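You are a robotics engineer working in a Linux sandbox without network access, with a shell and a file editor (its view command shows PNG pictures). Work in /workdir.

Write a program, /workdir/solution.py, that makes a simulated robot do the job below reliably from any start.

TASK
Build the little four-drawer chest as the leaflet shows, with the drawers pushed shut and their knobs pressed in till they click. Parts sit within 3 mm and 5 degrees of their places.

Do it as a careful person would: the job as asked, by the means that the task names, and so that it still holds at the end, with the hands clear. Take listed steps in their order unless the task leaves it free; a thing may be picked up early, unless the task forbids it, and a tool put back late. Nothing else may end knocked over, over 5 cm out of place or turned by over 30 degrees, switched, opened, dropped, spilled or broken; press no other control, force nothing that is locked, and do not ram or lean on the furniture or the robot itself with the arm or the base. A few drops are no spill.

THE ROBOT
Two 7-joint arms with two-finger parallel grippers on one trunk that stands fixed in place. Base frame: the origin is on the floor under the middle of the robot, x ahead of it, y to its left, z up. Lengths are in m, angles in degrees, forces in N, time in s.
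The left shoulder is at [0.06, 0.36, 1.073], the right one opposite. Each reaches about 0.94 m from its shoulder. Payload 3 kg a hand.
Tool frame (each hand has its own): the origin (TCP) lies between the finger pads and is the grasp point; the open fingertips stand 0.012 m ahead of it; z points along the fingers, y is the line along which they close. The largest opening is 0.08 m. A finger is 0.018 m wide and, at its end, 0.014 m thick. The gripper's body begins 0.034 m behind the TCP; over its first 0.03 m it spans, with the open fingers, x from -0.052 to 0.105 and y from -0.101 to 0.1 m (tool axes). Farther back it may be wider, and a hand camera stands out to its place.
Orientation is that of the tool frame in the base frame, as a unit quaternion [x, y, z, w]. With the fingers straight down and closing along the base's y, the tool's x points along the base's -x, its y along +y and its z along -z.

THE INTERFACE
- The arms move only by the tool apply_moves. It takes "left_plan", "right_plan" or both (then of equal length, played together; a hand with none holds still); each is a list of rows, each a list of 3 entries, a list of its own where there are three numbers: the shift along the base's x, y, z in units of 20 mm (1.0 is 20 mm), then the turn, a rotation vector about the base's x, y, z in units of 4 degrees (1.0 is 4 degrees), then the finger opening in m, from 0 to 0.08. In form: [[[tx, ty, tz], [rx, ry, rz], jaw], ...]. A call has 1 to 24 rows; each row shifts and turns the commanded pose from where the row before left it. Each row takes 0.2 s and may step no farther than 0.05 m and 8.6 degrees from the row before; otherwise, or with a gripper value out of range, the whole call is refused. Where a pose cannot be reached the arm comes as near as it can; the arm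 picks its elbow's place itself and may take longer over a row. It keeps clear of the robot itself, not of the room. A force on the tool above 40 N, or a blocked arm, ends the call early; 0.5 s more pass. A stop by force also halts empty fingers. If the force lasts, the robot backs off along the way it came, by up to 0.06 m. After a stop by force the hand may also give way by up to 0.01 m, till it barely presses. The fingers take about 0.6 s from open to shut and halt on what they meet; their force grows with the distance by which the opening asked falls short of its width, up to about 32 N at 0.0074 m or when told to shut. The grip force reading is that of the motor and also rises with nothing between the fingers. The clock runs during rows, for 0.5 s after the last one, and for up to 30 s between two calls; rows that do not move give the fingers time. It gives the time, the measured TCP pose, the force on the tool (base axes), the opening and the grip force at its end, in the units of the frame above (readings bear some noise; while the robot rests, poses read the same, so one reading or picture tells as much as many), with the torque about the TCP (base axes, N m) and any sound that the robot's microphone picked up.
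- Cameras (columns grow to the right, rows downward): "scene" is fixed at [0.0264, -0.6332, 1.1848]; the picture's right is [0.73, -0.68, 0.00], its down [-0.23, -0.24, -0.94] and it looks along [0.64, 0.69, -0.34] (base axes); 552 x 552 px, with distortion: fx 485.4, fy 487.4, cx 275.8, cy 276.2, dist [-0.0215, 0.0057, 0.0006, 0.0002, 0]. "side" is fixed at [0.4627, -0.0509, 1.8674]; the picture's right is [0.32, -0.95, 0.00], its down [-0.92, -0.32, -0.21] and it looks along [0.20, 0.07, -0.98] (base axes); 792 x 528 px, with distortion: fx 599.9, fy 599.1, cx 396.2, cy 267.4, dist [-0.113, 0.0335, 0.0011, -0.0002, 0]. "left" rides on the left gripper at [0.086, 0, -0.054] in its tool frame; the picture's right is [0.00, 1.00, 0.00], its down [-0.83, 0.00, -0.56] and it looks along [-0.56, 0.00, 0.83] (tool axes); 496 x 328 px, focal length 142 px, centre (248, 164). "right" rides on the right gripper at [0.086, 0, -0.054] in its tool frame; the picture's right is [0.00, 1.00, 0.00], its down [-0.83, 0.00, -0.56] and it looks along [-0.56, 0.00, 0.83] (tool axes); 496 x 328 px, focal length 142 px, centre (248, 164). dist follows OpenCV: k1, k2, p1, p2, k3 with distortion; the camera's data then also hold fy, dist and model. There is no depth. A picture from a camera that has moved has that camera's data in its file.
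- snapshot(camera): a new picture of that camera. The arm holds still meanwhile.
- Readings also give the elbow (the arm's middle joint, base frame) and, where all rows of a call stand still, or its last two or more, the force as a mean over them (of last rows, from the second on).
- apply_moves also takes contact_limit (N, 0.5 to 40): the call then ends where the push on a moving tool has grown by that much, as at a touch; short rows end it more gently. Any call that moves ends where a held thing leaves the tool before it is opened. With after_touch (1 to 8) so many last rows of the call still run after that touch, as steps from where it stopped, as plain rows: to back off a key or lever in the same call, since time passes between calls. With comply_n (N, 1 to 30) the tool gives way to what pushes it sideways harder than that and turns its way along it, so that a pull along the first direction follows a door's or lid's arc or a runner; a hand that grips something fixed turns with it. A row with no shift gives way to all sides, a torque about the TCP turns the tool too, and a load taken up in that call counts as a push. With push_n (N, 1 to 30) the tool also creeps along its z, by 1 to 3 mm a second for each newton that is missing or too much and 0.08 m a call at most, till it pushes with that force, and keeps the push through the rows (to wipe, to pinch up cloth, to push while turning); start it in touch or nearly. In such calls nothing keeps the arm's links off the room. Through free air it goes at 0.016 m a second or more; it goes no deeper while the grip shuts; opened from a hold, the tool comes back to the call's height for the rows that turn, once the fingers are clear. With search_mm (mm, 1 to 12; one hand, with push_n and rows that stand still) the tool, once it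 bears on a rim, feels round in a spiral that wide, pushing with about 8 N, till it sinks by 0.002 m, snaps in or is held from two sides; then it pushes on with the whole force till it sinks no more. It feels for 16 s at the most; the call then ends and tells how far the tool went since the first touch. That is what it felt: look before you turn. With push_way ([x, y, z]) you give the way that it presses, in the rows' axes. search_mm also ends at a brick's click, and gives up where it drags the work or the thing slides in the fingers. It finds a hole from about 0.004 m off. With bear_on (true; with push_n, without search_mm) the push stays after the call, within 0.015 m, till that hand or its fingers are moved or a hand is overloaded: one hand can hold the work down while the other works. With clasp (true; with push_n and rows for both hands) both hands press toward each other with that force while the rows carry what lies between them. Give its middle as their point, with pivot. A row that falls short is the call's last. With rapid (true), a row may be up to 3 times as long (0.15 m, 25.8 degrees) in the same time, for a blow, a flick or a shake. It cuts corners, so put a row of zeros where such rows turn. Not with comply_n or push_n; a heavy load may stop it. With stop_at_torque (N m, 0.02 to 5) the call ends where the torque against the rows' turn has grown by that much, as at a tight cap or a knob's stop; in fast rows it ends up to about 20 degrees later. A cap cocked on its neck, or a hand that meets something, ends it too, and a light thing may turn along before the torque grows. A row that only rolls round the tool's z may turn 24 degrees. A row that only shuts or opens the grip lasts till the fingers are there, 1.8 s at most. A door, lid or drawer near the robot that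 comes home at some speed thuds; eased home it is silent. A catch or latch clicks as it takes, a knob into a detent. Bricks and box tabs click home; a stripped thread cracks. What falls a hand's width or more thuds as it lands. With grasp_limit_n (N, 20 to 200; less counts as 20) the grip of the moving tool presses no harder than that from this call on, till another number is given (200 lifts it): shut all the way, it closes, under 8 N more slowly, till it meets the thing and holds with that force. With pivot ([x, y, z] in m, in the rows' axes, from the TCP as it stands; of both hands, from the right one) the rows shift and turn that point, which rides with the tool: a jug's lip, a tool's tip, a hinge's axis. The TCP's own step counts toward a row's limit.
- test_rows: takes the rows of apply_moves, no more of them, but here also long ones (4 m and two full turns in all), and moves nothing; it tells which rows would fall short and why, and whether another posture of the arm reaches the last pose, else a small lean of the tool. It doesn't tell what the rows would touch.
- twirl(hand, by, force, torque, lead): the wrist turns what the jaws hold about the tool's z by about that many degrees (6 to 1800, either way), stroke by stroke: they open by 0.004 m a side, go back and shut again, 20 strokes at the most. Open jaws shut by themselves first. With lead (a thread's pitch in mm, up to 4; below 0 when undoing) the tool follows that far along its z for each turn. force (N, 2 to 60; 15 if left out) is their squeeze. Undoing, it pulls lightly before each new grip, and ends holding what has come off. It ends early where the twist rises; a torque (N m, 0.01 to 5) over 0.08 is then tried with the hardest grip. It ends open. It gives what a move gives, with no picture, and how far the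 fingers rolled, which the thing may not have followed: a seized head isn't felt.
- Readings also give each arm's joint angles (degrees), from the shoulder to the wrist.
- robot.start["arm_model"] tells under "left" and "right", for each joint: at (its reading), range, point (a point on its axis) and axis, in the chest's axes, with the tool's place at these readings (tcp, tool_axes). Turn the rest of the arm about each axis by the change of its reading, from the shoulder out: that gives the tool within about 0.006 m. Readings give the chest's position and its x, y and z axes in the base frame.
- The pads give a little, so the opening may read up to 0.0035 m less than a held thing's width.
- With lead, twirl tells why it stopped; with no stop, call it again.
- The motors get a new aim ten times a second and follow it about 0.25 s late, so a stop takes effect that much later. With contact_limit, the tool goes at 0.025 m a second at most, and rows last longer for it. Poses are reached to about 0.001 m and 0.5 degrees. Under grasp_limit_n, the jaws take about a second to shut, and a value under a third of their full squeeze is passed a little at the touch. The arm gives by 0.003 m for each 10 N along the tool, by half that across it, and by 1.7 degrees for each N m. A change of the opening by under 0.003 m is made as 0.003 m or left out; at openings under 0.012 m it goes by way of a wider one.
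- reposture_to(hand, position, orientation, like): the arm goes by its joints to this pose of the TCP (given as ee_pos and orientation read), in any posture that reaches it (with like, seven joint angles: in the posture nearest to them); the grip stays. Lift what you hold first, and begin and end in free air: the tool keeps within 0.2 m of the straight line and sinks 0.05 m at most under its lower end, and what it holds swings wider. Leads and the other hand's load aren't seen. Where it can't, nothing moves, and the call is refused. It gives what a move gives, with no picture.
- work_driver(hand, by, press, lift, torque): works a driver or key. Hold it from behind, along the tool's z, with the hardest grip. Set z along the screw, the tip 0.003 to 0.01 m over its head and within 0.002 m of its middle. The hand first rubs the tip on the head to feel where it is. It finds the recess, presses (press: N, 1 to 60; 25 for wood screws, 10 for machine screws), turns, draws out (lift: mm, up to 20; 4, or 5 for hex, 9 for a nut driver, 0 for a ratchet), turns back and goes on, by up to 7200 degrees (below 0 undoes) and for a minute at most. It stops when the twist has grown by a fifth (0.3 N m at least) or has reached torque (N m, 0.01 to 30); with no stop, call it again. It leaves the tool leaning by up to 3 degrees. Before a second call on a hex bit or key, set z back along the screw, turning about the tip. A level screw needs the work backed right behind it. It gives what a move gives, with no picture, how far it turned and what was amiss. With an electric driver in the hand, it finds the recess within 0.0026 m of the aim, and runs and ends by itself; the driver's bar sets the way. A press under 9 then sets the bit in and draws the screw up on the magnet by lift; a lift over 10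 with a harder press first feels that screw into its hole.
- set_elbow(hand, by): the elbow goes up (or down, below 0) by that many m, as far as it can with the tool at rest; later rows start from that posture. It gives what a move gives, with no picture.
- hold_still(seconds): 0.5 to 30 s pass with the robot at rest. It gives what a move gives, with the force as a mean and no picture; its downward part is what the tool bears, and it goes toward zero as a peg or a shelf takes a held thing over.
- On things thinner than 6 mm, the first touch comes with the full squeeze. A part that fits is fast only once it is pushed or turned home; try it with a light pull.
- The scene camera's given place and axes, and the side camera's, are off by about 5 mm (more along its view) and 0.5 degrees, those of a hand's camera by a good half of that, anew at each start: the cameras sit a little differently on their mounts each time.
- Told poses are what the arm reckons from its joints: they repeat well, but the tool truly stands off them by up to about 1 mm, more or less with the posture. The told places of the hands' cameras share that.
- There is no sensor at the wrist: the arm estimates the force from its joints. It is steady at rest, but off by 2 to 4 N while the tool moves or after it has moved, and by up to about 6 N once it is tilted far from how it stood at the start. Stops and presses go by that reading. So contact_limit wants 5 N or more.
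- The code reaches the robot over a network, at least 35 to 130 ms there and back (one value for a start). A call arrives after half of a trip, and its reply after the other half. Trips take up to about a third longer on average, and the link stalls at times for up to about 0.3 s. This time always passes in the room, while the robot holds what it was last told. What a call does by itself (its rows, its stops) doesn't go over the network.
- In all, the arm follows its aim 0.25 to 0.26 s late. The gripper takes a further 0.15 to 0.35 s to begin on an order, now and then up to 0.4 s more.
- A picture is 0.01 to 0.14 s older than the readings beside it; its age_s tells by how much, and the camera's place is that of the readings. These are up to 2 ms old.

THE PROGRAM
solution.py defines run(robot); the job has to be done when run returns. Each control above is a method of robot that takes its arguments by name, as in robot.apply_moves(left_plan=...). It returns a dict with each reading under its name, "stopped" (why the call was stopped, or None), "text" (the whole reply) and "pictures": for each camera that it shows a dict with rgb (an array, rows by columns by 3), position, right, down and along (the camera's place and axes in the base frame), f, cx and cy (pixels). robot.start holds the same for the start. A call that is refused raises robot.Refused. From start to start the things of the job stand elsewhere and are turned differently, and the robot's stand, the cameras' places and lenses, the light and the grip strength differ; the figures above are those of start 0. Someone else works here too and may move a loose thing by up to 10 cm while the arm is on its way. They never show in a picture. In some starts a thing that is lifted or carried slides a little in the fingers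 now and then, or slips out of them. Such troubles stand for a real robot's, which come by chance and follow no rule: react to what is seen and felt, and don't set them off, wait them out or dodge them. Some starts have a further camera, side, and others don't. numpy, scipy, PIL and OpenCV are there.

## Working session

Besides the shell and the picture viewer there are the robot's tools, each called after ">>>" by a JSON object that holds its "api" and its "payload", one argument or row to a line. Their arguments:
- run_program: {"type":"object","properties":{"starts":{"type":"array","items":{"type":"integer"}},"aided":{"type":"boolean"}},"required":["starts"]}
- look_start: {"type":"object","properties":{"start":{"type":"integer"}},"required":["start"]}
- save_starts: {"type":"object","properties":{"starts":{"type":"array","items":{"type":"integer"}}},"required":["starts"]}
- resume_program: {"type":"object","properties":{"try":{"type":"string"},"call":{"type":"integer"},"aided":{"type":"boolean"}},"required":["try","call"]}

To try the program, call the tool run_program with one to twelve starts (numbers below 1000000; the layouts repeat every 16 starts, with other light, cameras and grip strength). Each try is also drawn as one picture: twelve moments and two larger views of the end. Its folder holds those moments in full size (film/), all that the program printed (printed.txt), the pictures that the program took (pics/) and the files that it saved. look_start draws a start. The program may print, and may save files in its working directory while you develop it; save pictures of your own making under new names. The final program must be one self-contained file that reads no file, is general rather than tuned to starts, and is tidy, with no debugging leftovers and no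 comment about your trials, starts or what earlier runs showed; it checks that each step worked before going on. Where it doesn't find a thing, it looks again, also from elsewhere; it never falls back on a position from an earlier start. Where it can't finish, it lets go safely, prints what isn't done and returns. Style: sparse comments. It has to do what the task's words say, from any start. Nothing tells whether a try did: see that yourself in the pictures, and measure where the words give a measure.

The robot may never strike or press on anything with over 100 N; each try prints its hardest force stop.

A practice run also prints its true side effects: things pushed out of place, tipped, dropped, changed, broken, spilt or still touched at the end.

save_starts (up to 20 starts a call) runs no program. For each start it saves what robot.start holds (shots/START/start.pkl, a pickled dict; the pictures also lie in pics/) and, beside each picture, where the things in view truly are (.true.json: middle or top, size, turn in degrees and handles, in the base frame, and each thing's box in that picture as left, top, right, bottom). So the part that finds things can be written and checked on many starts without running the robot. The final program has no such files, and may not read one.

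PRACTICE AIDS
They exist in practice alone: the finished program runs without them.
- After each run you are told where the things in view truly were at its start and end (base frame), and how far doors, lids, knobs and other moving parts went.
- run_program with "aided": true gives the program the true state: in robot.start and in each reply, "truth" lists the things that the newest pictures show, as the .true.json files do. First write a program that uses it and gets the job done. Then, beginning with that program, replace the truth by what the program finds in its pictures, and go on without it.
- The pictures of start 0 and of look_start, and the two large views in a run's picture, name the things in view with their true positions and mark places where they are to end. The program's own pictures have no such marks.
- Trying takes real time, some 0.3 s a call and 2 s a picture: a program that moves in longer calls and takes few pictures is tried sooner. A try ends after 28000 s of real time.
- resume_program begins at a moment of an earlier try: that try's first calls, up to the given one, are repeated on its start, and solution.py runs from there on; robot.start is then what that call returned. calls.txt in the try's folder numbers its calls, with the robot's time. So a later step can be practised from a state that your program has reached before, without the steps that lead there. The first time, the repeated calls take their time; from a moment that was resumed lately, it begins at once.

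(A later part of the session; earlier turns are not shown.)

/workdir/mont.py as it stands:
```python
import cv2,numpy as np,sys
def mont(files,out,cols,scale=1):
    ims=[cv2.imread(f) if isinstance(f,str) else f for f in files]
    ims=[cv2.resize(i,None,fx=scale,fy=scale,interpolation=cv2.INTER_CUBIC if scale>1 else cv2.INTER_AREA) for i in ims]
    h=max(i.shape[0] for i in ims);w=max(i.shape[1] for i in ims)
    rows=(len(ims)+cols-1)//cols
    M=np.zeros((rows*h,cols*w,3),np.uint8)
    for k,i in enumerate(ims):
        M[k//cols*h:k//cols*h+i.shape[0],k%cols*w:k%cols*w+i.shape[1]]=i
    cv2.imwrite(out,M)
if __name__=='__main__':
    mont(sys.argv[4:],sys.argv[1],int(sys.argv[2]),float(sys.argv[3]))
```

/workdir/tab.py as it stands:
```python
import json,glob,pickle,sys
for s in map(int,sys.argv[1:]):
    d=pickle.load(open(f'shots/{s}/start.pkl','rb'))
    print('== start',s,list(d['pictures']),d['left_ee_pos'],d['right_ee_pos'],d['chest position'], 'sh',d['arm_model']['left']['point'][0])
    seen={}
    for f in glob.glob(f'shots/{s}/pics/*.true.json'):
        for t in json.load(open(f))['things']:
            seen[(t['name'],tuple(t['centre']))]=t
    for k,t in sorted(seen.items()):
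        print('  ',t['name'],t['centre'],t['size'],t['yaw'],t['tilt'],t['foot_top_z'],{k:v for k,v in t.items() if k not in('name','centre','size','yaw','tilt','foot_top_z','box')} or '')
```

View /workdir/v/c.png

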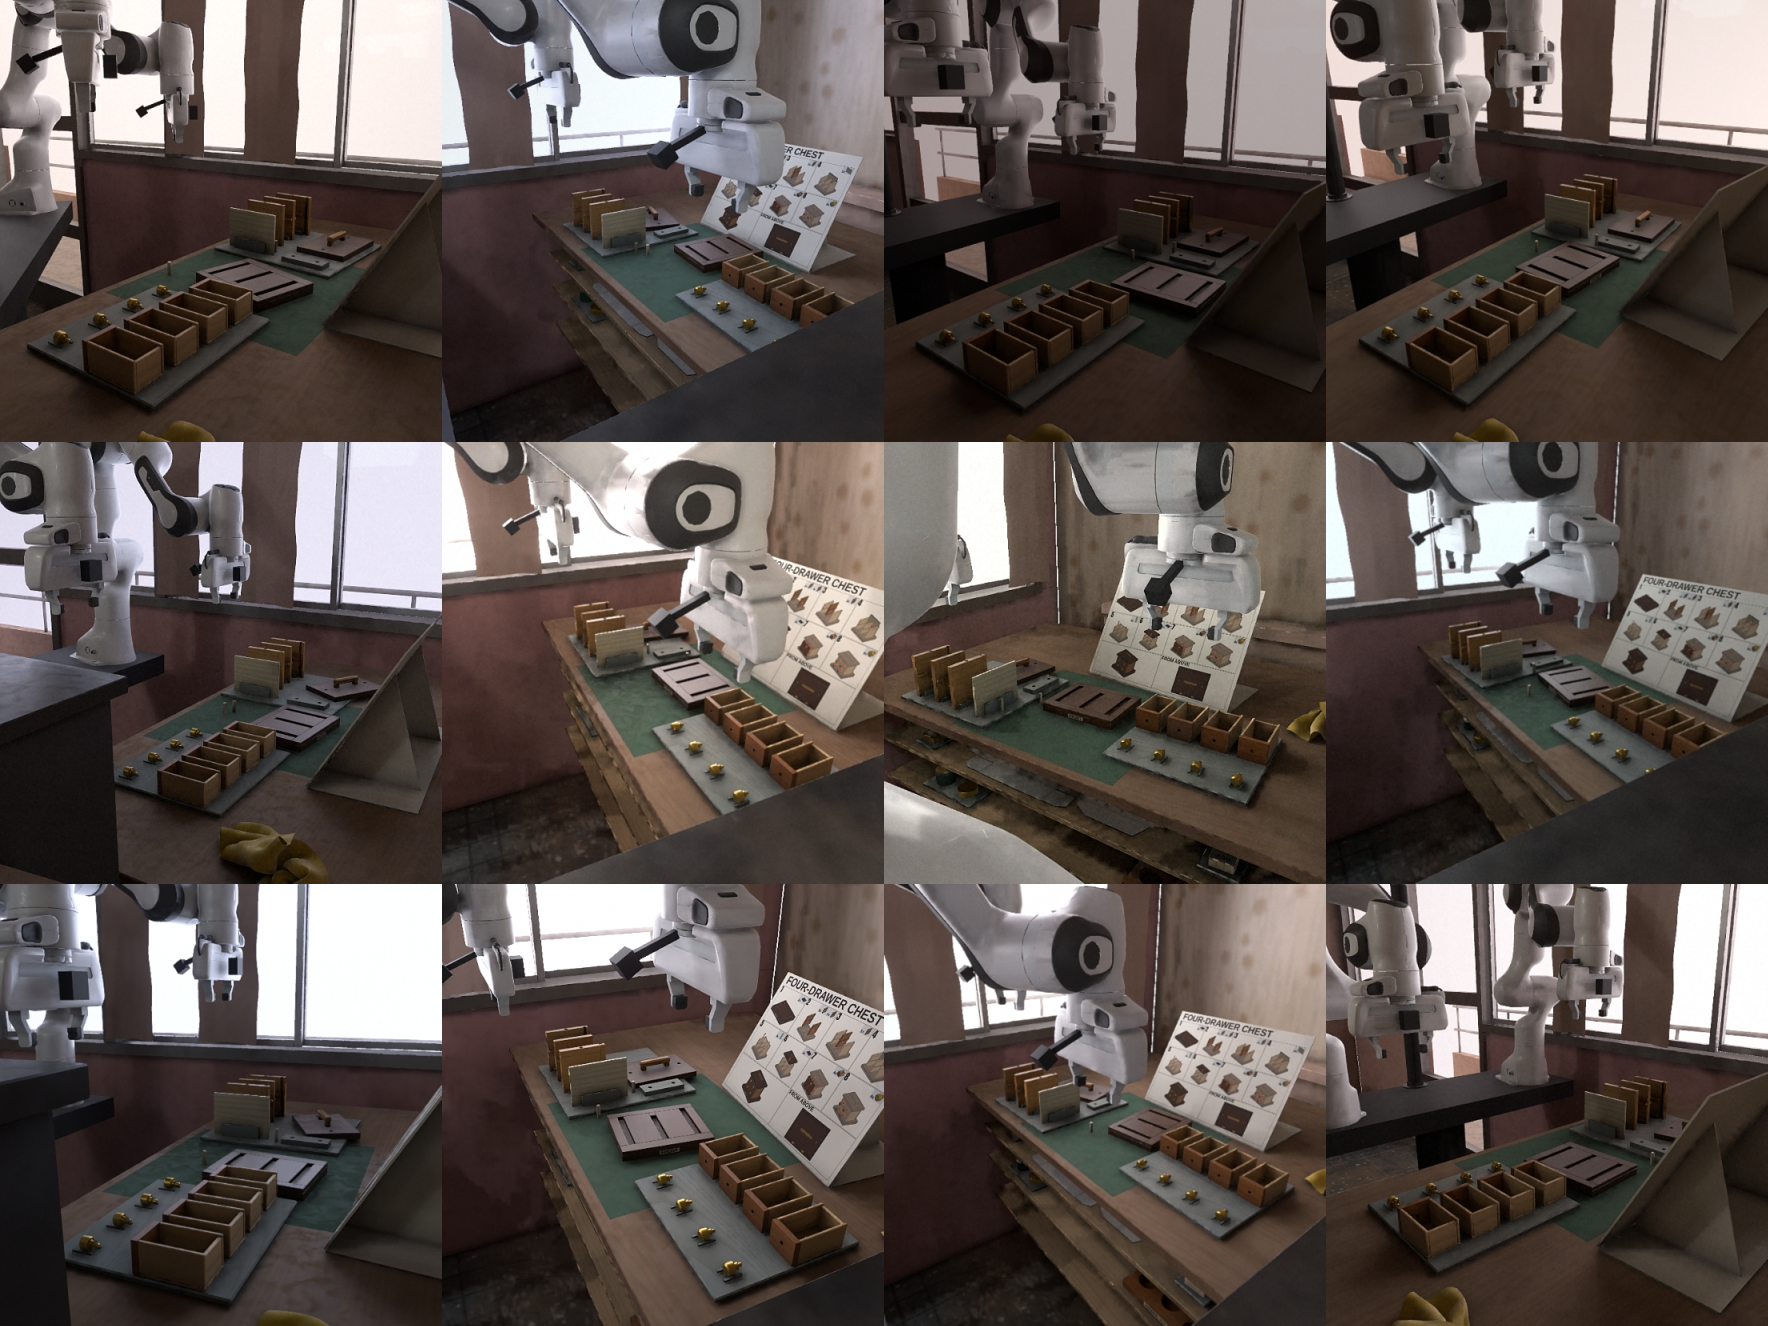

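View /workdir/runs/002_start10/pics/000_side.png

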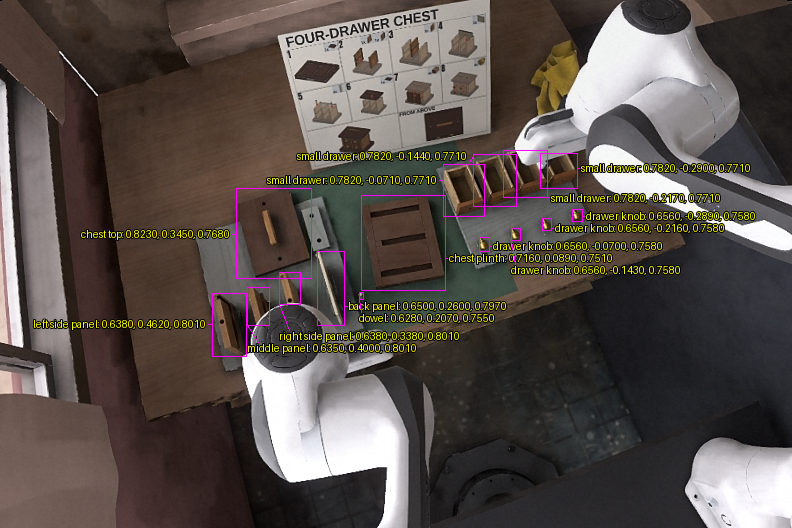

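```bash
cd /workdir; cat > solution.py <<'E'
import numpy as np, time, os, pickle
from scipy.spatial.transform import Rotation as Rot

def Rz(a): return Rot.from_euler('z',a,degrees=True).as_matrix()
def Ry(a): return Rot.from_euler('y',a,degrees=True).as_matrix()
def Rx(a): return Rot.from_euler('x',a,degrees=True).as_matrix()
DOWN=np.diag([-1.,1,-1])

def run(robot):
    st={'r':robot.start}
    print(os.getcwd(), [m for m in dir(robot) if not m.startswith('_')])
    def pose(h):
        r=st['r']; return np.array(r[h+'_ee_pos']),Rot.from_quat(r[h+'_orientation']).as_matrix()
    def go(h,p,R,jaw=0.08):
        p0,R0=pose(h)
        d=np.array(p)-p0; rv=Rot.from_matrix(R@R0.T).as_rotvec(degrees=True)
        n=int(max(1,np.ceil(np.linalg.norm(d)/0.04),np.ceil(np.linalg.norm(rv)/8)))
        rows=[[list(d/n/0.02),list(rv/n/4),jaw]]*n
        t=time.time()
        r=robot.apply_moves(**{h+'_plan':rows})
        st['r']=r
        p1,R1=pose(h)
        print(h,np.round(p,3),'err',np.round((p1-p)*1000,1),np.round(Rot.from_matrix(R1@R.T).as_rotvec(degrees=True),2),r['stopped'],list(r['pictures']),round(time.time()-t,2))
        return r
    def snap(h):
        t=time.time()
        r=robot.snapshot(camera=h); print('snap',h,round(time.time()-t,2),list(r.keys()))
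        return r
    r=go('left',[0.64,0.33,0.93],DOWN); print(r['text']); print(r.keys())
    r=snap('left'); print(r['text']); print(r.get('truth'))
    go('left',[0.70,0.33,0.90],Ry(25)@DOWN); snap('left')
    go('left',[0.66,0.39,0.89],Ry(25)@DOWN); snap('left')
    go('left',[0.66,0.25,0.89],Ry(25)@DOWN); snap('left')
    go('left',[0.6,0.35,1.0],DOWN)
    go('right',[0.75,0.03,0.9],DOWN); snap('right')
    go('right',[0.74,0.03,0.81],DOWN); snap('right')
    go('right',[0.80,0.035,0.82],Ry(30)@DOWN); snap('right')
    go('right',[0.74,0.03,0.9],DOWN)
    go('right',[0.72,-0.2,0.9],DOWN)
    go('right',[0.72,-0.195,0.79],DOWN); snap('right')
    go('right',[0.68,-0.195,0.79],DOWN); snap('right')
    go('right',[0.68,-0.195,0.9],DOWN)
    go('right',[0.80,-0.195,0.85],Ry(30)@DOWN); snap('right')
    go('right',[0.75,0.0,0.98],DOWN)
    go('right',[0.90,0.0,0.98],Ry(-40)@DOWN); snap('right')
E
```

```text
(no output)
```

>>> {"api": "run_program", "payload": {
  "starts": [6],
  "aided": true
}}

```text
start 6: the program ran to its end; ended at 27 s after 27 calls; force stops 0; side effects: none; picture: runs/004_start6/film.png
truly, at the start (base frame, m): chest plinth middle [0.777, 0.035, 0.751], turned -88.0 degrees; left side panel middle [0.638, 0.412, 0.801], turned -90.0 degrees; right side panel middle [0.638, 0.288, 0.801], turned -90.0 degrees; middle panel middle [0.635, 0.35, 0.801], turned -90.0 degrees; back panel middle [0.65, 0.21, 0.797], turned 0.0 degrees; dowel middle [0.822, 0.157, 0.755], turned 92.0 degrees; dowel middle [0.741, 0.236, 0.764], turned -79.0 degrees; chest top middle [0.824, 0.368, 0.768], turned -4.0 degrees; small drawer middle [0.777, -0.12, 0.771], turned -88.0 degrees; small drawer middle [0.779, -0.193, 0.771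], turned -88.0 degrees; small drawer middle [0.781, -0.266, 0.771], turned -88.0 degrees; small drawer middle [0.783, -0.339, 0.771], turned -88.0 degrees; drawer knob middle [0.651, -0.123, 0.758], turned -88.0 degrees; drawer knob middle [0.653, -0.196, 0.758], turned -88.0 degrees; drawer knob middle [0.655, -0.269, 0.758], turned -88.0 degrees; drawer knob middle [0.657, -0.342, 0.758], turned -88.0 degrees
truly, at the end (base frame, m): chest plinth middle [0.724, 0.061, 0.751], turned -88.0 degrees; left side panel middle [0.638, 0.412, 0.801], turned -90.0 degrees; right side panel middle [0.638, 0.288, 0.801], turned -90.0 degrees; middle panel middle [0.635, 0.35, 0.801], turned -90.0 degrees; back panel middle [0.65, 0.21, 0.797], turned 0.0 degrees; dowel middle [0.822, 0.157, 0.755], turned 92.0 degrees; dowel middle [0.741, 0.236, 0.764], turned -79.0 degrees; chest top middle [0.824, 0.368, 0.768], turned -4.0 degrees; small drawer middle [0.777, -0.12, 0.771], turned -88.0 degrees; small drawer middle [0.779, -0.193, 0.771], turned -88.0 degrees; small drawer middle [0.781, -0.266, 0.771], turned -88.0 degrees; small drawer middle [0.783, -0.339, 0.771], turned -88.0 degrees; drawer knob middle [0.651, -0.123, 0.758], turned -88.0 degrees; drawer knob middle [0.653, -0.196, 0.758], turned -88.0 degrees; drawer knob middle [0.655, -0.269, 0.758], turned -88.0 degrees; drawer knob middle [0.657, -0.342, 0.758], turned -88.0 degrees
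054, 0.044, 0.093], 'yaw': -88.0, 'tilt': 90, 'foot_top_z': [0.749, 0.793]}, {'name': 'drawer knob', 'centre': [0.651, -0.123, 0.758], 'size': [0.018, 0.018, 0.026], 'yaw': -88.0, 'tilt': 90, 'foot_top_z': [0.748, 0.768]}, {'name': 'drawer knob', 'centre': [0.653, -0.196, 0.758], 'size': [0.018, 0.018, 0.026], 'yaw': -88.0, 'tilt': 90, 'foot_top_z': [0.748, 0.768]}, {'name': 'drawer knob', 'centre': [0.655, -0.269, 0.758], 'size': [0.018, 0.018, 0.026], 'yaw': -88.0, 'tilt': 90, 'foot_top_z': [0.748, 0.768]}, {'name': 'drawer knob', 'centre': [0.657, -0.342, 0.758], 'size': [0.018, 0.018, 0.026], 'yaw': -88.0, 'tilt': 90, 'foot_top_z': [0.748, 0.768]}]
left [0.7  0.33 0.9 ] err [0.4 0.7 0.4] [ 0.22  0.07 -0.05] None [] 1.36
snap left 0.45 ['stopped', 'text', 'taken', 'truth', 'pictures']
left [0.66 0.39 0.89] err [ 0.4  0.1 -0.5] [-0.14  0.29 -0.09] None [] 1.16
snap left 0.59 ['stopped', 'text', 'taken', 'truth', 'pictures']
left [0.66 0.25 0.89] err [-0.8  0.6 -0.3] [-0.22 -0.18  0.05] None [] 1.48
snap left 0.43 ['stopped', 'text', 'taken', 'truth', 'pictures']
left [0.6  0.35 1.  ] err [ 0.9 -1.7 -0.6] [ 0.23 -0.23 -0.11] None [] 1.29
right [0.75 0.03 0.9 ] err [-1.3  0.3  0.7] [-0.23 -0.11 -0.11] None [] 1.69
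snap right 0.59 ['stopped', 'text', 'taken', 'truth', 'pictures']
right [0.74 0.03 0.81] err [1.1 0.  0.2] [ 0.34 -0.11  0.  ] None [] 1.0
snap right 0.34 ['stopped', 'text', 'taken', 'truth', 'pictures']
right [0.8   0.035 0.82 ] err [-50.9  -4.2  -9.7] [  0.33 -25.64  -0.09] None [] 0.74
snap right 0.35 ['stopped', 'text', 'taken', 'truth', 'pictures']
right [0.74 0.03 0.9 ] err [ 0.  -0.3  0. ] [-0.11 -0.11 -0.11] None [] 0.94
right [ 0.72 -0.2   0.9 ] err [-0.4  0.5  0.4] [ 0.11 -0.11  0.  ] None [] 1.24
right [ 0.72  -0.195  0.79 ] err [ 0.3 -0.1  0.7] [-0.11  0.23  0.46] None [] 1.03
snap right 0.36 ['stopped', 'text', 'taken', 'truth', 'pictures']
right [ 0.68  -0.195  0.79 ] err [ 0.3 -0.4 -0.8] [-0.11  0.11 -0.11] None [] 0.67
snap right 0.36 ['stopped', 'text', 'taken', 'truth', 'pictures']
right [ 0.68  -0.195  0.9  ] err [-0.6 -0.2  0. ] [-0.11 -0.11 -0.11] None [] 0.8
right [ 0.8   -0.195  0.85 ] err [-34.3   0.6  14.2] [ 0.14 -8.21  0.08] None [] 1.05
snap right 0.38 ['stopped', 'text', 'taken', 'truth', 'pictures']
right [0.75 0.   0.98] err [ 1.1 -0.9  0. ] [ 0.   -0.23  0.  ] None [] 1.21
right [0.9  0.   0.98] err [-2.  -0.7  0.3] [ 0.11 -0.13  0.04] None [] 1.78
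snap right 0.41 ['stopped', 'text', 'taken', 'truth', 'pictures']
```

```bash
cd /workdir; ls runs/004_start6 runs/004_start6/pics; head -c 3500 runs/004_start6/printed.txt; cat runs/004_start6/calls.txt | head -30
```

```text
runs/004_start6:
calls.txt
film
film.png
pics
printed.txt
solution.py

runs/004_start6/pics:
000_left.json
000_left.png
000_right.json
000_right.png
000_scene.json
000_scene.png
000_side.json
000_side.png
002_left.json
002_left.png
004_left.json
004_left.png
007_left.json
007_left.png
009_left.json
009_left.png
013_right.json
013_right.png
015_right.json
015_right.png
017_right.json
017_right.png
022_right.json
022_right.png
024_right.json
024_right.png
027_right.json
027_right.png
031_right.json
031_right.png
/workdir/runs/004_start6 ['Refused', 'start']
left [0.64 0.33 0.93] err [ 0.3 -1.2  0.1] [ 0.   -0.11  0.  ] None [] 1.64
time_s: 2.5
left_ee_pos: [0.6403, 0.3288, 0.9301]
left_orientation: [0.0, 1.0, 0.0, 0.001]
left_wrist_force: [-0.3, -1.4, -1.1]
left_torque: [0.18, -0.04, -0.21]
left_gripper_width: 0.0799
left_grasp_force: 0.0
left_joint angles: [3.2, 15.9, -0.2, 119.9, 0.1, 44.2, 3.0]
left_elbow: [0.225, 0.351, 1.3538]
right_ee_pos: [0.6146, -0.3193, 1.007]
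right_orientation: [0.001, 1.0, 0.0, 0.001]
right_wrist_force: [0.3, -0.4, -0.9]
right_torque: [-0.2, 0.14, 0.05]
right_gripper_width: 0.0799
right_grasp_force: 0.0
right_joint angles: [5.4, 5.4, -1.3, 121.7, 0.1, 52.8, 4.2]
right_elbow: [0.171, -0.3507, 1.3799]
left joints allow a turn about the tool's z of: [220.0, -120.0]
chest position: [-0.0001, -0.0, 1.073]
chest axes: [[1.0, 0.0, 0.0], [0.0, 1.0, 0.0], [0.0, 0.0, 1.0]]
dict_keys(['stopped', 'text', 'time_s', 'left_ee_pos', 'left_orientation', 'left_wrist_force', 'left_torque', 'left_gripper_width', 'left_grasp_force', 'left_joint angles', 'left_elbow', 'right_ee_pos', 'right_orientation', 'right_wrist_force', 'right_torque', 'right_gripper_width', 'right_grasp_force', 'right_joint angles', 'right_elbow', "left joints allow a turn about the tool's z of", 'chest position', 'chest axes', 'truth', 'pictures'])
snap left 0.39 ['stopped', 'text', 'taken', 'truth', 'pictures']
taken
[{'name': 'chest plinth', 'centre': [0.777, 0.035, 0.751], 'size': [0.184, 0.144, 0.022], 'yaw': -88.0, 'tilt': 0, 'foot_top_z': [0.74, 0.762]}, {'name': 'left side panel', 'centre': [0.638, 0.412, 0.801], 'size': [0.018, 0.106, 0.104], 'yaw': -90.0, 'tilt': 0, 'foot_top_z': [0.749, 0.853]}, {'name': 'right side panel', 'centre': [0.638, 0.288, 0.801], 'size': [0.018, 0.106, 0.104], 'yaw': -90.0, 'tilt': 0, 'foot_top_z': [0.749, 0.853]}, {'name': 'middle panel', 'centre': [0.635, 0.35, 0.801], 'size': [0.024, 0.093, 0.104], 'yaw': -90.0, 'tilt': 0, 'foot_top_z': [0.749, 0.853]}, {'name': 'back panel', 'centre': [0.65, 0.21, 0.797], 'size': [0.131, 0.006, 0.096], 'yaw': 0.0, 'tilt': 0, 'foot_top_z': [0.749, 0.844]}, {'name': 'dowel', 'centre': [0.822, 0.157, 0.755], 'size': [0.008, 0.008, 0.03], 'yaw': 92.0, 'tilt': 0, 'foot_top_z': [0.74, 0.77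]}, {'name': 'dowel', 'centre': [0.741, 0.236, 0.764], 'size': [0.008, 0.008, 0.03], 'yaw': -79.0, 'tilt': 0, 'foot_top_z': [0.749, 0.779]}, {'name': 'chest top', 'centre': [0.824, 0.368, 0.768], 'size': [0.172, 0.12, 0.038], 'yaw': -4.0, 'tilt': 0, 'foot_top_z': [0.749, 0.787]}, {'name': 'small drawer', 'centre': [0.777, -0.12, 0.771], 'size': [0.054, 0.044, 0.093], 'yaw': -88.0, 'tilt': 90, 'foot_top_z': [0.749, 0.793]}, {'name': 'small drawer', 'centre': [0.779, -0.193, 0.771], 'size': [0.054, 0.044, 0.093], 'yaw': -88.0, 'tilt': 90, 'foot_top_z': [0.749, 0.793]}, {'name': 'small drawer', 'centre': [0.781, -0.266, 0.771], 'size': [0.054, 0.044, 0.093], 'yaw': -88.0, 'tilt': 90, 'foot_top_z': [0.749, 0.793]}, {'name': 'small drawer', 'centre': [0.783, -0.339, 0.771], 'size': [0.054, 0.044, 0.093], 'yaw': -88.0, 'tilt': 90, 'foot_top_z': [0.749, 0.793]}, {'name': 'drawer knob', 'centre': [0.651, -0.123, 0.758], 'size': [0.018, 0.018, 0.026], 'yaw': -88.0, 'tilt': 90, 'foot_top_z': [0.748, 0.768]}, {'name': 'drawer knob', 'centre': [0.653, -0.196, 0.758], 'size': [0.018, 0.018, 0.026], 'yaw': -88.0, 'tilt': 90, 'foot_top_z': [0.748, 0.768]}, {'name': 'drawer knob', 'centre': [0.655, -0.269, 0.758], 'size': [0.011 2.5 s apply_moves
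2 2.6 s snapshot
3 4.7 s apply_moves
4 4.7 s snapshot
5 6.4 s apply_moves
6 6.5 s snapshot
7 8.6 s apply_moves
8 8.6 s snapshot
9 10.7 s apply_moves
10 13.2 s apply_moves
11 13.3 s snapshot
12 14.4 s apply_moves
13 14.5 s snapshot
14 15.4 s apply_moves
15 15.5 s snapshot
16 16.7 s apply_moves
17 18.5 s apply_moves
18 19.6 s apply_moves
19 19.6 s snapshot
20 20.6 s apply_moves
21 20.6 s snapshot
22 21.8 s apply_moves
23 23.2 s apply_moves
24 23.2 s snapshot
25 25.0 s apply_moves
26 27.1 s apply_moves
27 27.1 s snapshot
```

View /workdir/runs/004_start6/film.png

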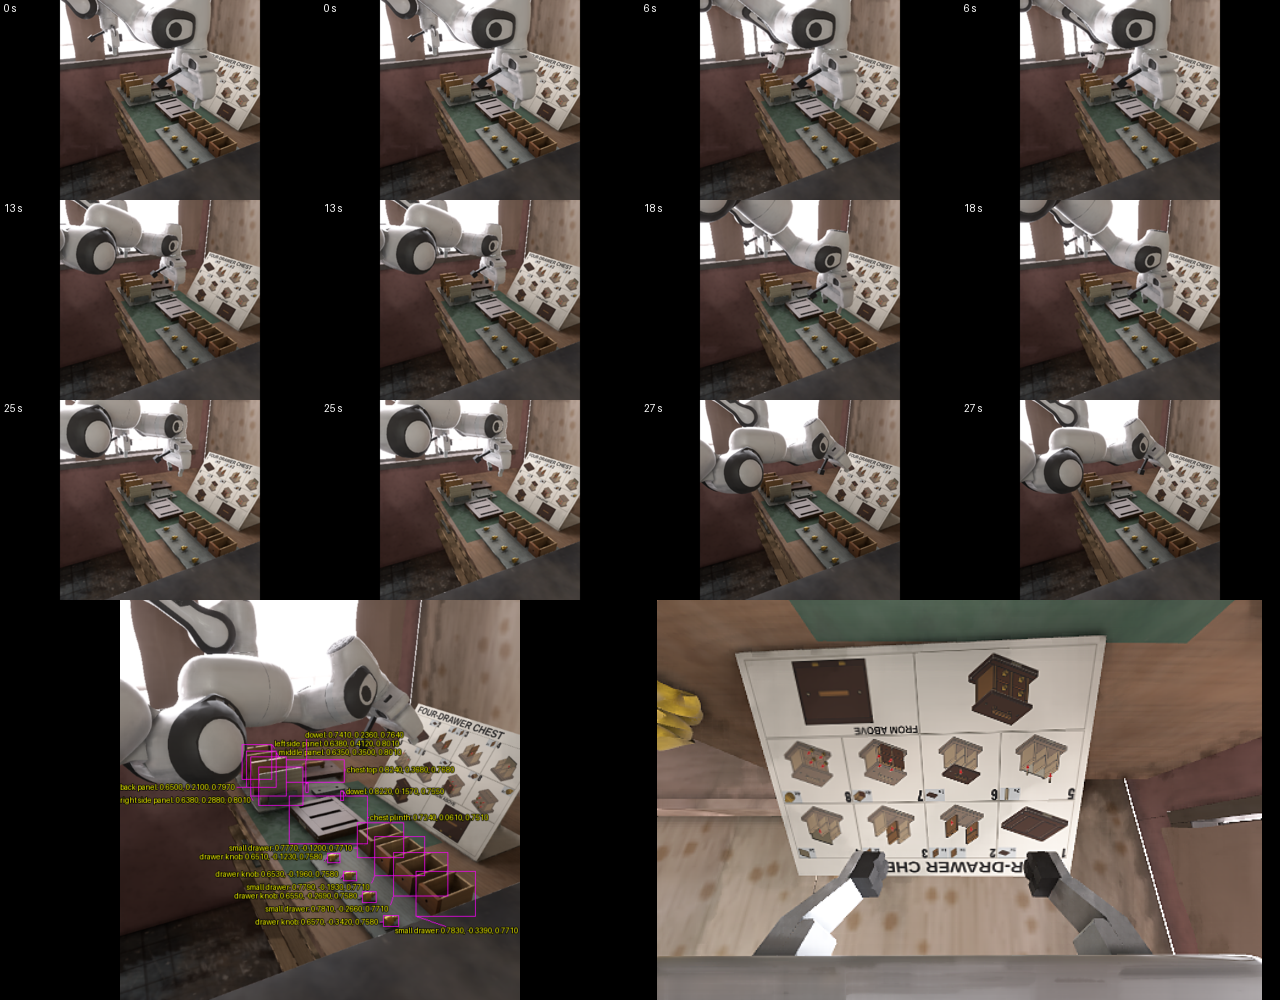

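```bash
cd /workdir; cat > mv.py <<'E'
import cv2,sys,numpy as np
from mont import mont
out,cols,scale=sys.argv[1],int(sys.argv[2]),float(sys.argv[3])
ims=[]
for f in sys.argv[4:]:
    i=cv2.imread(f)
    if i.shape[0]==328: i=i[::-1,::-1][30:]
    i=(255*(i/255.)**0.7).astype(np.uint8)
    ims.append(np.ascontiguousarray(i))
mont(ims,out,cols,scale)
E
P=runs/004_start6/pics; python3 mv.py v/a.png 2 1.8 $P/{002,004,007,009}_left.png;  python3 mv.py v/b.png 2 1.8 $P/{013,015,022,024,027,031}_right.png
```

```text
(no output)
```

View /workdir/v/a.png

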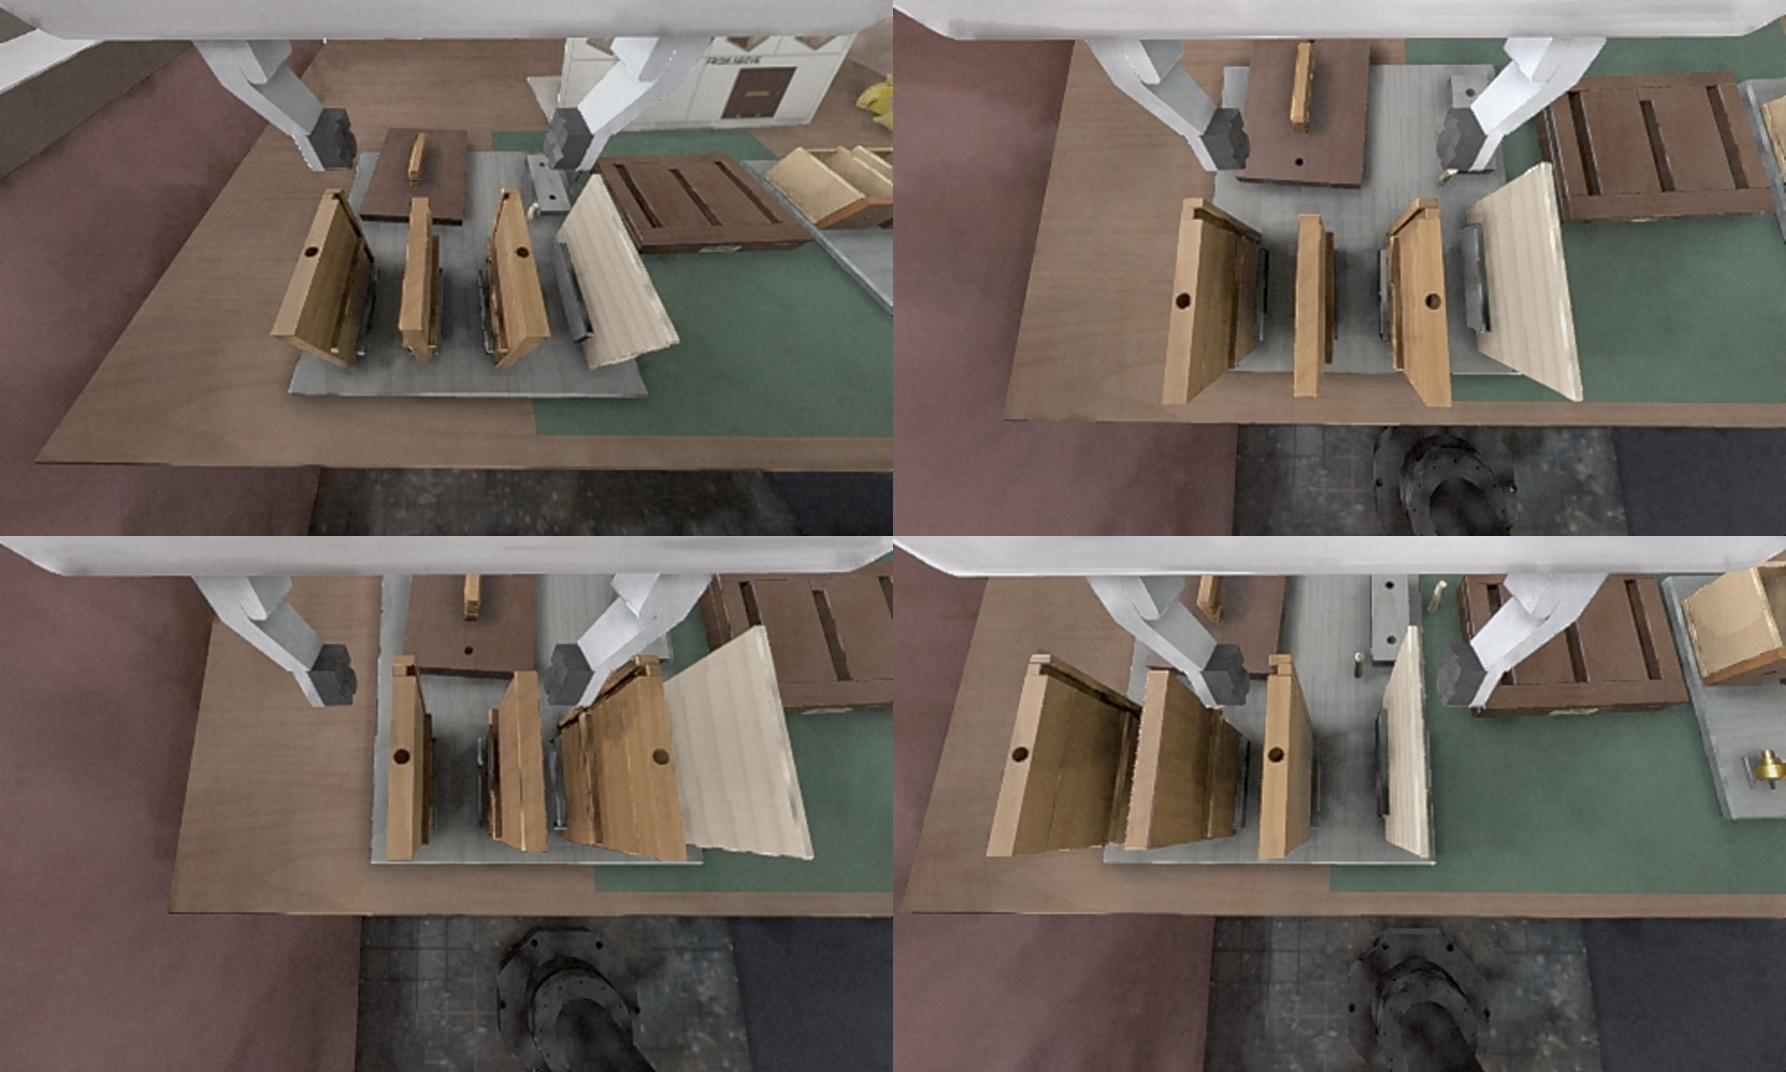

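View /workdir/v/b.png

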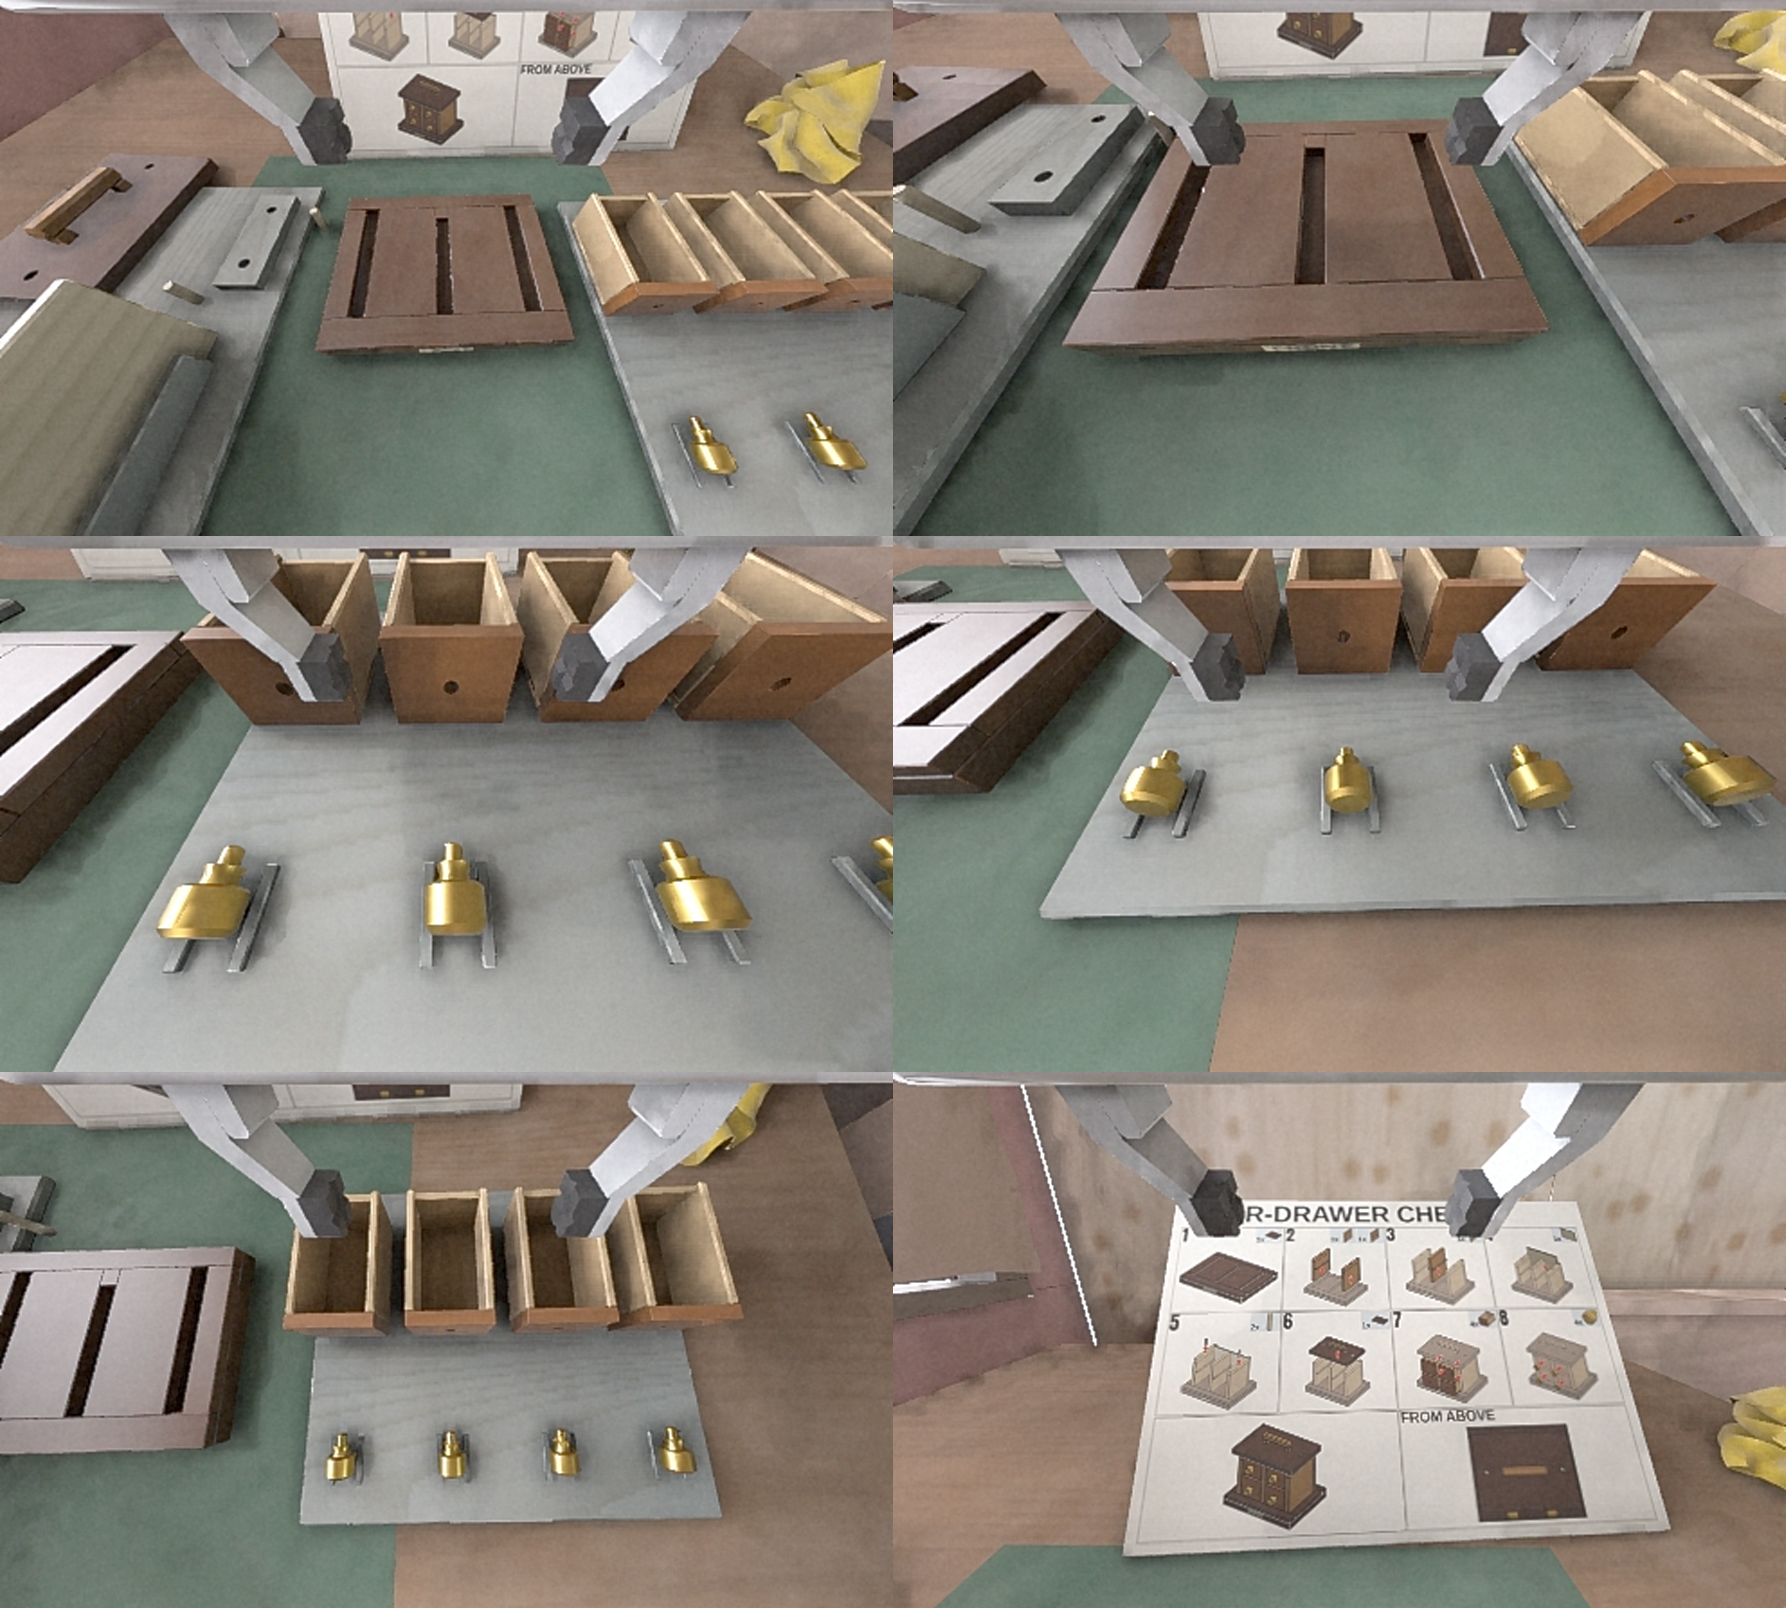

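```bash
cd /workdir; cat > dv.py <<'E'
import cv2,json,numpy as np
def load(base):
    d=json.load(open(base+'.json')); d['rgb']=cv2.imread(base+'.png')[:,:,::-1].copy()
    for k in('position','right','down','along'): d[k]=np.array(d[k])
    return d
def proj(c,P):
    q=(np.asarray(P)-c['position'])@np.array([c['right'],c['down'],c['along']]).T
    return q[...,:2]/q[...,2:]*c['f']+[c['cx'],c['cy']]
def rect(c,o,u,v,ur,vr,res=0.0002,grid=0.01,gamma=0.7):
    us=np.arange(ur[0],ur[1],res);vs=np.arange(vr[0],vr[1],res)
    P=np.array(o)+us[None,:,None]*np.array(u)+vs[:,None,None]*np.array(v)
    uv=(proj(c,P)-0.5).astype(np.float32)
    im=cv2.remap(c['rgb'][:,:,::-1].copy(),uv[...,0],uv[...,1],cv2.INTER_CUBIC)
    im=(255*(im/255.)**gamma).astype(np.uint8)
    for g in np.arange(np.ceil(ur[0]/grid-1e-6),ur[1]/grid):
        x=int(round((g*grid-ur[0])/res)); cv2.line(im,(x,0),(x,8),(0,255,255),1); cv2.putText(im,str(int(round(g*grid*1000))),(x-8,20),0,0.35,(0,255,255))
        for h in np.arange(np.ceil(vr[0]/grid-1e-6),vr[1]/grid):
            cv2.circle(im,(x,int(round((h*grid-vr[0])/res))),1,(255,255,0),-1)
    for g in np.arange(np.ceil(vr[0]/grid-1e-6),vr[1]/grid):
        y=int(round((g*grid-vr[0])/res)); cv2.putText(im,str(int(round(g*grid*1000))),(0,y+4),0,0.35,(0,255,255))
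    return im
E
python3 - <<'E'
from dv import *
from mont import mont
c=load('runs/004_start6/pics/015_right')
a=np.radians(-88); u=[np.cos(a),np.sin(a),0]; v=[np.sin(a),-np.cos(a),0]
i1=rect(c,[0.777,0.035,0.762],u,v,(-0.105,0.105),(-0.085,0.085),0.00025)
c=load('runs/004_start6/pics/007_left')
i2=rect(c,[0.638,0.412,0.853],[0,-1,0],[-1,0,0],(-0.02,0.15),(-0.07,0.07),0.0002)
mont([i1,i2],'v/a.png',2)
E
```

```text
(no output)
```

View /workdir/v/a.png

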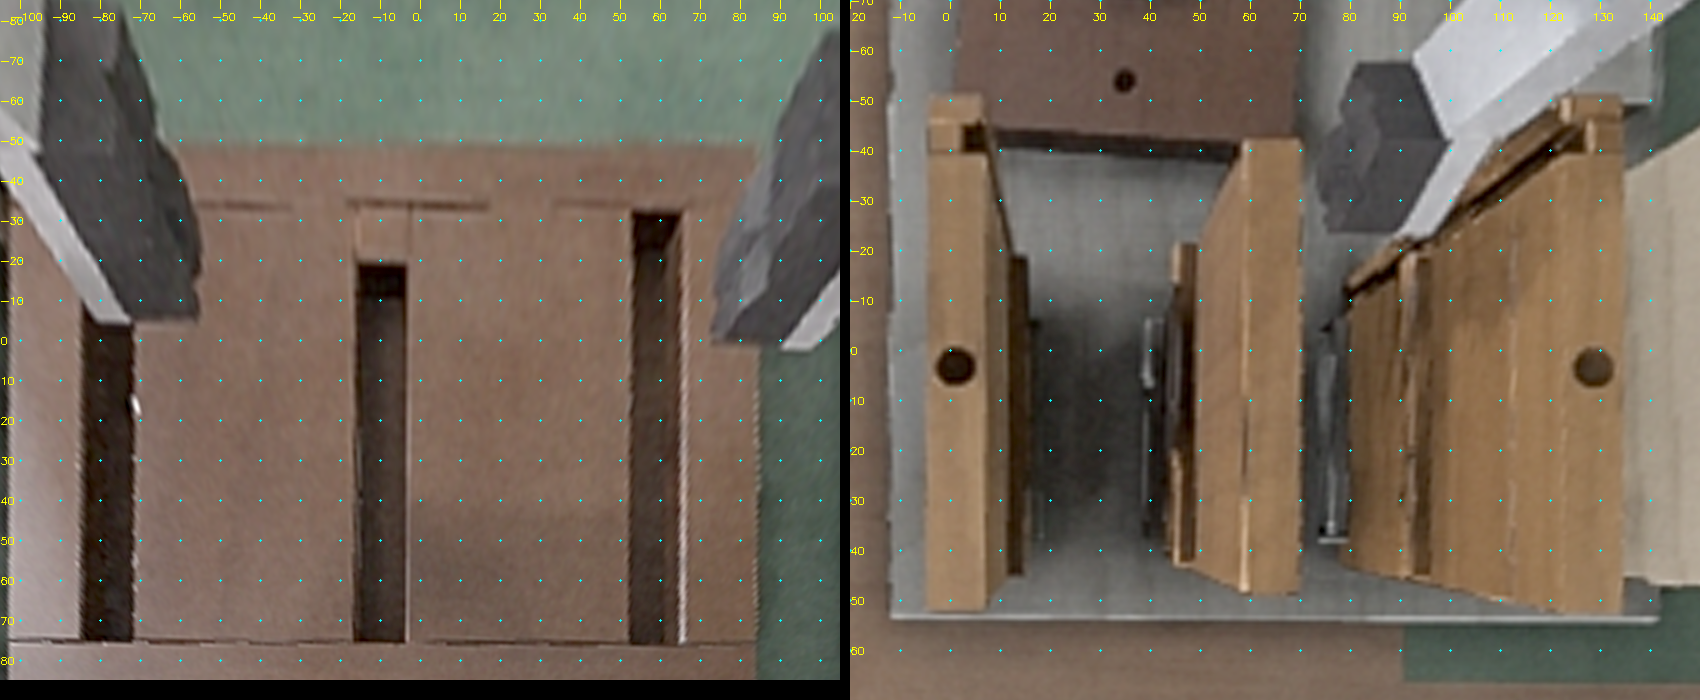

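```bash
cd /workdir
cat > solution.py <<'E'
import numpy as np, time, os, pickle
from scipy.spatial.transform import Rotation as Rot

def Rz(a): return Rot.from_euler('z',a,degrees=True).as_matrix()
def Ry(a): return Rot.from_euler('y',a,degrees=True).as_matrix()
def Rx(a): return Rot.from_euler('x',a,degrees=True).as_matrix()
DOWN=np.diag([-1.,1,-1])

def run(robot):
    st={'r':robot.start}; log=[]
    def pose(h):
        r=st['r']; return np.array(r[h+'_ee_pos']),Rot.from_quat(r[h+'_orientation']).as_matrix()
    def go(h,p,R,jaw=0.08,extra=0,quiet=False):
        p0,R0=pose(h)
        d=np.array(p)-p0; rv=Rot.from_matrix(R@R0.T).as_rotvec(degrees=True)
        n=int(max(1,np.ceil(np.linalg.norm(d)/0.04),np.ceil(np.linalg.norm(rv)/8)))
        rows=[[list(d/n/0.02),list(rv/n/4),jaw]]*n+[[[0,0,0],[0,0,0],jaw]]*extra
        r=robot.apply_moves(**{h+'_plan':rows})
        st['r']=r
        p1,R1=pose(h)
        if not quiet: print(h,np.round(p,3),'err',np.round((p1-p)*1000,1),np.round(Rot.from_matrix(R1@R.T).as_rotvec(degrees=True),2),r['stopped'],r[h+'_wrist_force'],r[h+'_joint angles'])
        return r
    def snap(h):
        r=robot.snapshot(camera=h); log.append((h,{k:v for k,v in st['r'].items() if k!='pictures'},r['pictures'][h],r.get('truth')))
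        return r
    def rel(h,d,rv=(0,0,0),n=1):
        p0,R0=pose(h)
        st['r']=robot.apply_moves(**{h+'_plan':[[list(np.array(d)/20/n),list(np.array(rv)/4/n),0.08]]*n})
        p1,R1=pose(h); print('rel',d,rv,n,np.round((p1-p0)*1000,1),np.round(Rot.from_matrix(R1@R0.T).as_rotvec(degrees=True),2),st['r'][h+'_wrist_force'],st['r']['time_s'])
    go('left',[0.64,0.33,0.95],DOWN)
    for d in [(0,0,0),(0,0,0),(0.3,0,0),(0.3,0,0),(0.3,0,0),(0,0.5,0),(0,0.5,0),(0,-0.5,0),(0,-0.5,0),(0,0,-1),(0,0,-1),(2,0,0),(-2,0,0),(0,0,0)]: rel('left',d)
    for rv in [(0.3,0,0),(0,0.3,0),(0,0,0.3),(0,0,-0.3)]: rel('left',(0,0,0),rv)
    for i in range(5): go('left',[0.66,0.30,0.93],DOWN)
    for i in range(3): go('left',[0.64,0.36,0.95],DOWN,extra=4)
    print(robot.test_rows(left_plan=[[[15,0,0],[0,0,0],0.08]]))
    print(robot.test_rows(left_plan=[[[1,0,0],[0,0,0],0.08]]))
    for j in (0.08,0.06,0.04,0.02,0.0):
        go('left',[0.64,0.36,0.95],DOWN,jaw=j,extra=5); snap('left')
    go('left',[0.55,0.12,0.95],DOWN)
    go('right',[0.55,-0.12,1.0],DOWN)
    go('right',[0.56,-0.10,1.0],Rz(90)@Ry(-50)@DOWN); snap('right')
    go('left',[0.55,0.12,0.95],Rz(90)@DOWN); snap('right')
    go('left',[0.55,0.16,0.95],Rz(-60)@DOWN); snap('right')
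    pickle.dump(log,open('log.pkl','wb'))
E
```

```text
(no output)
```

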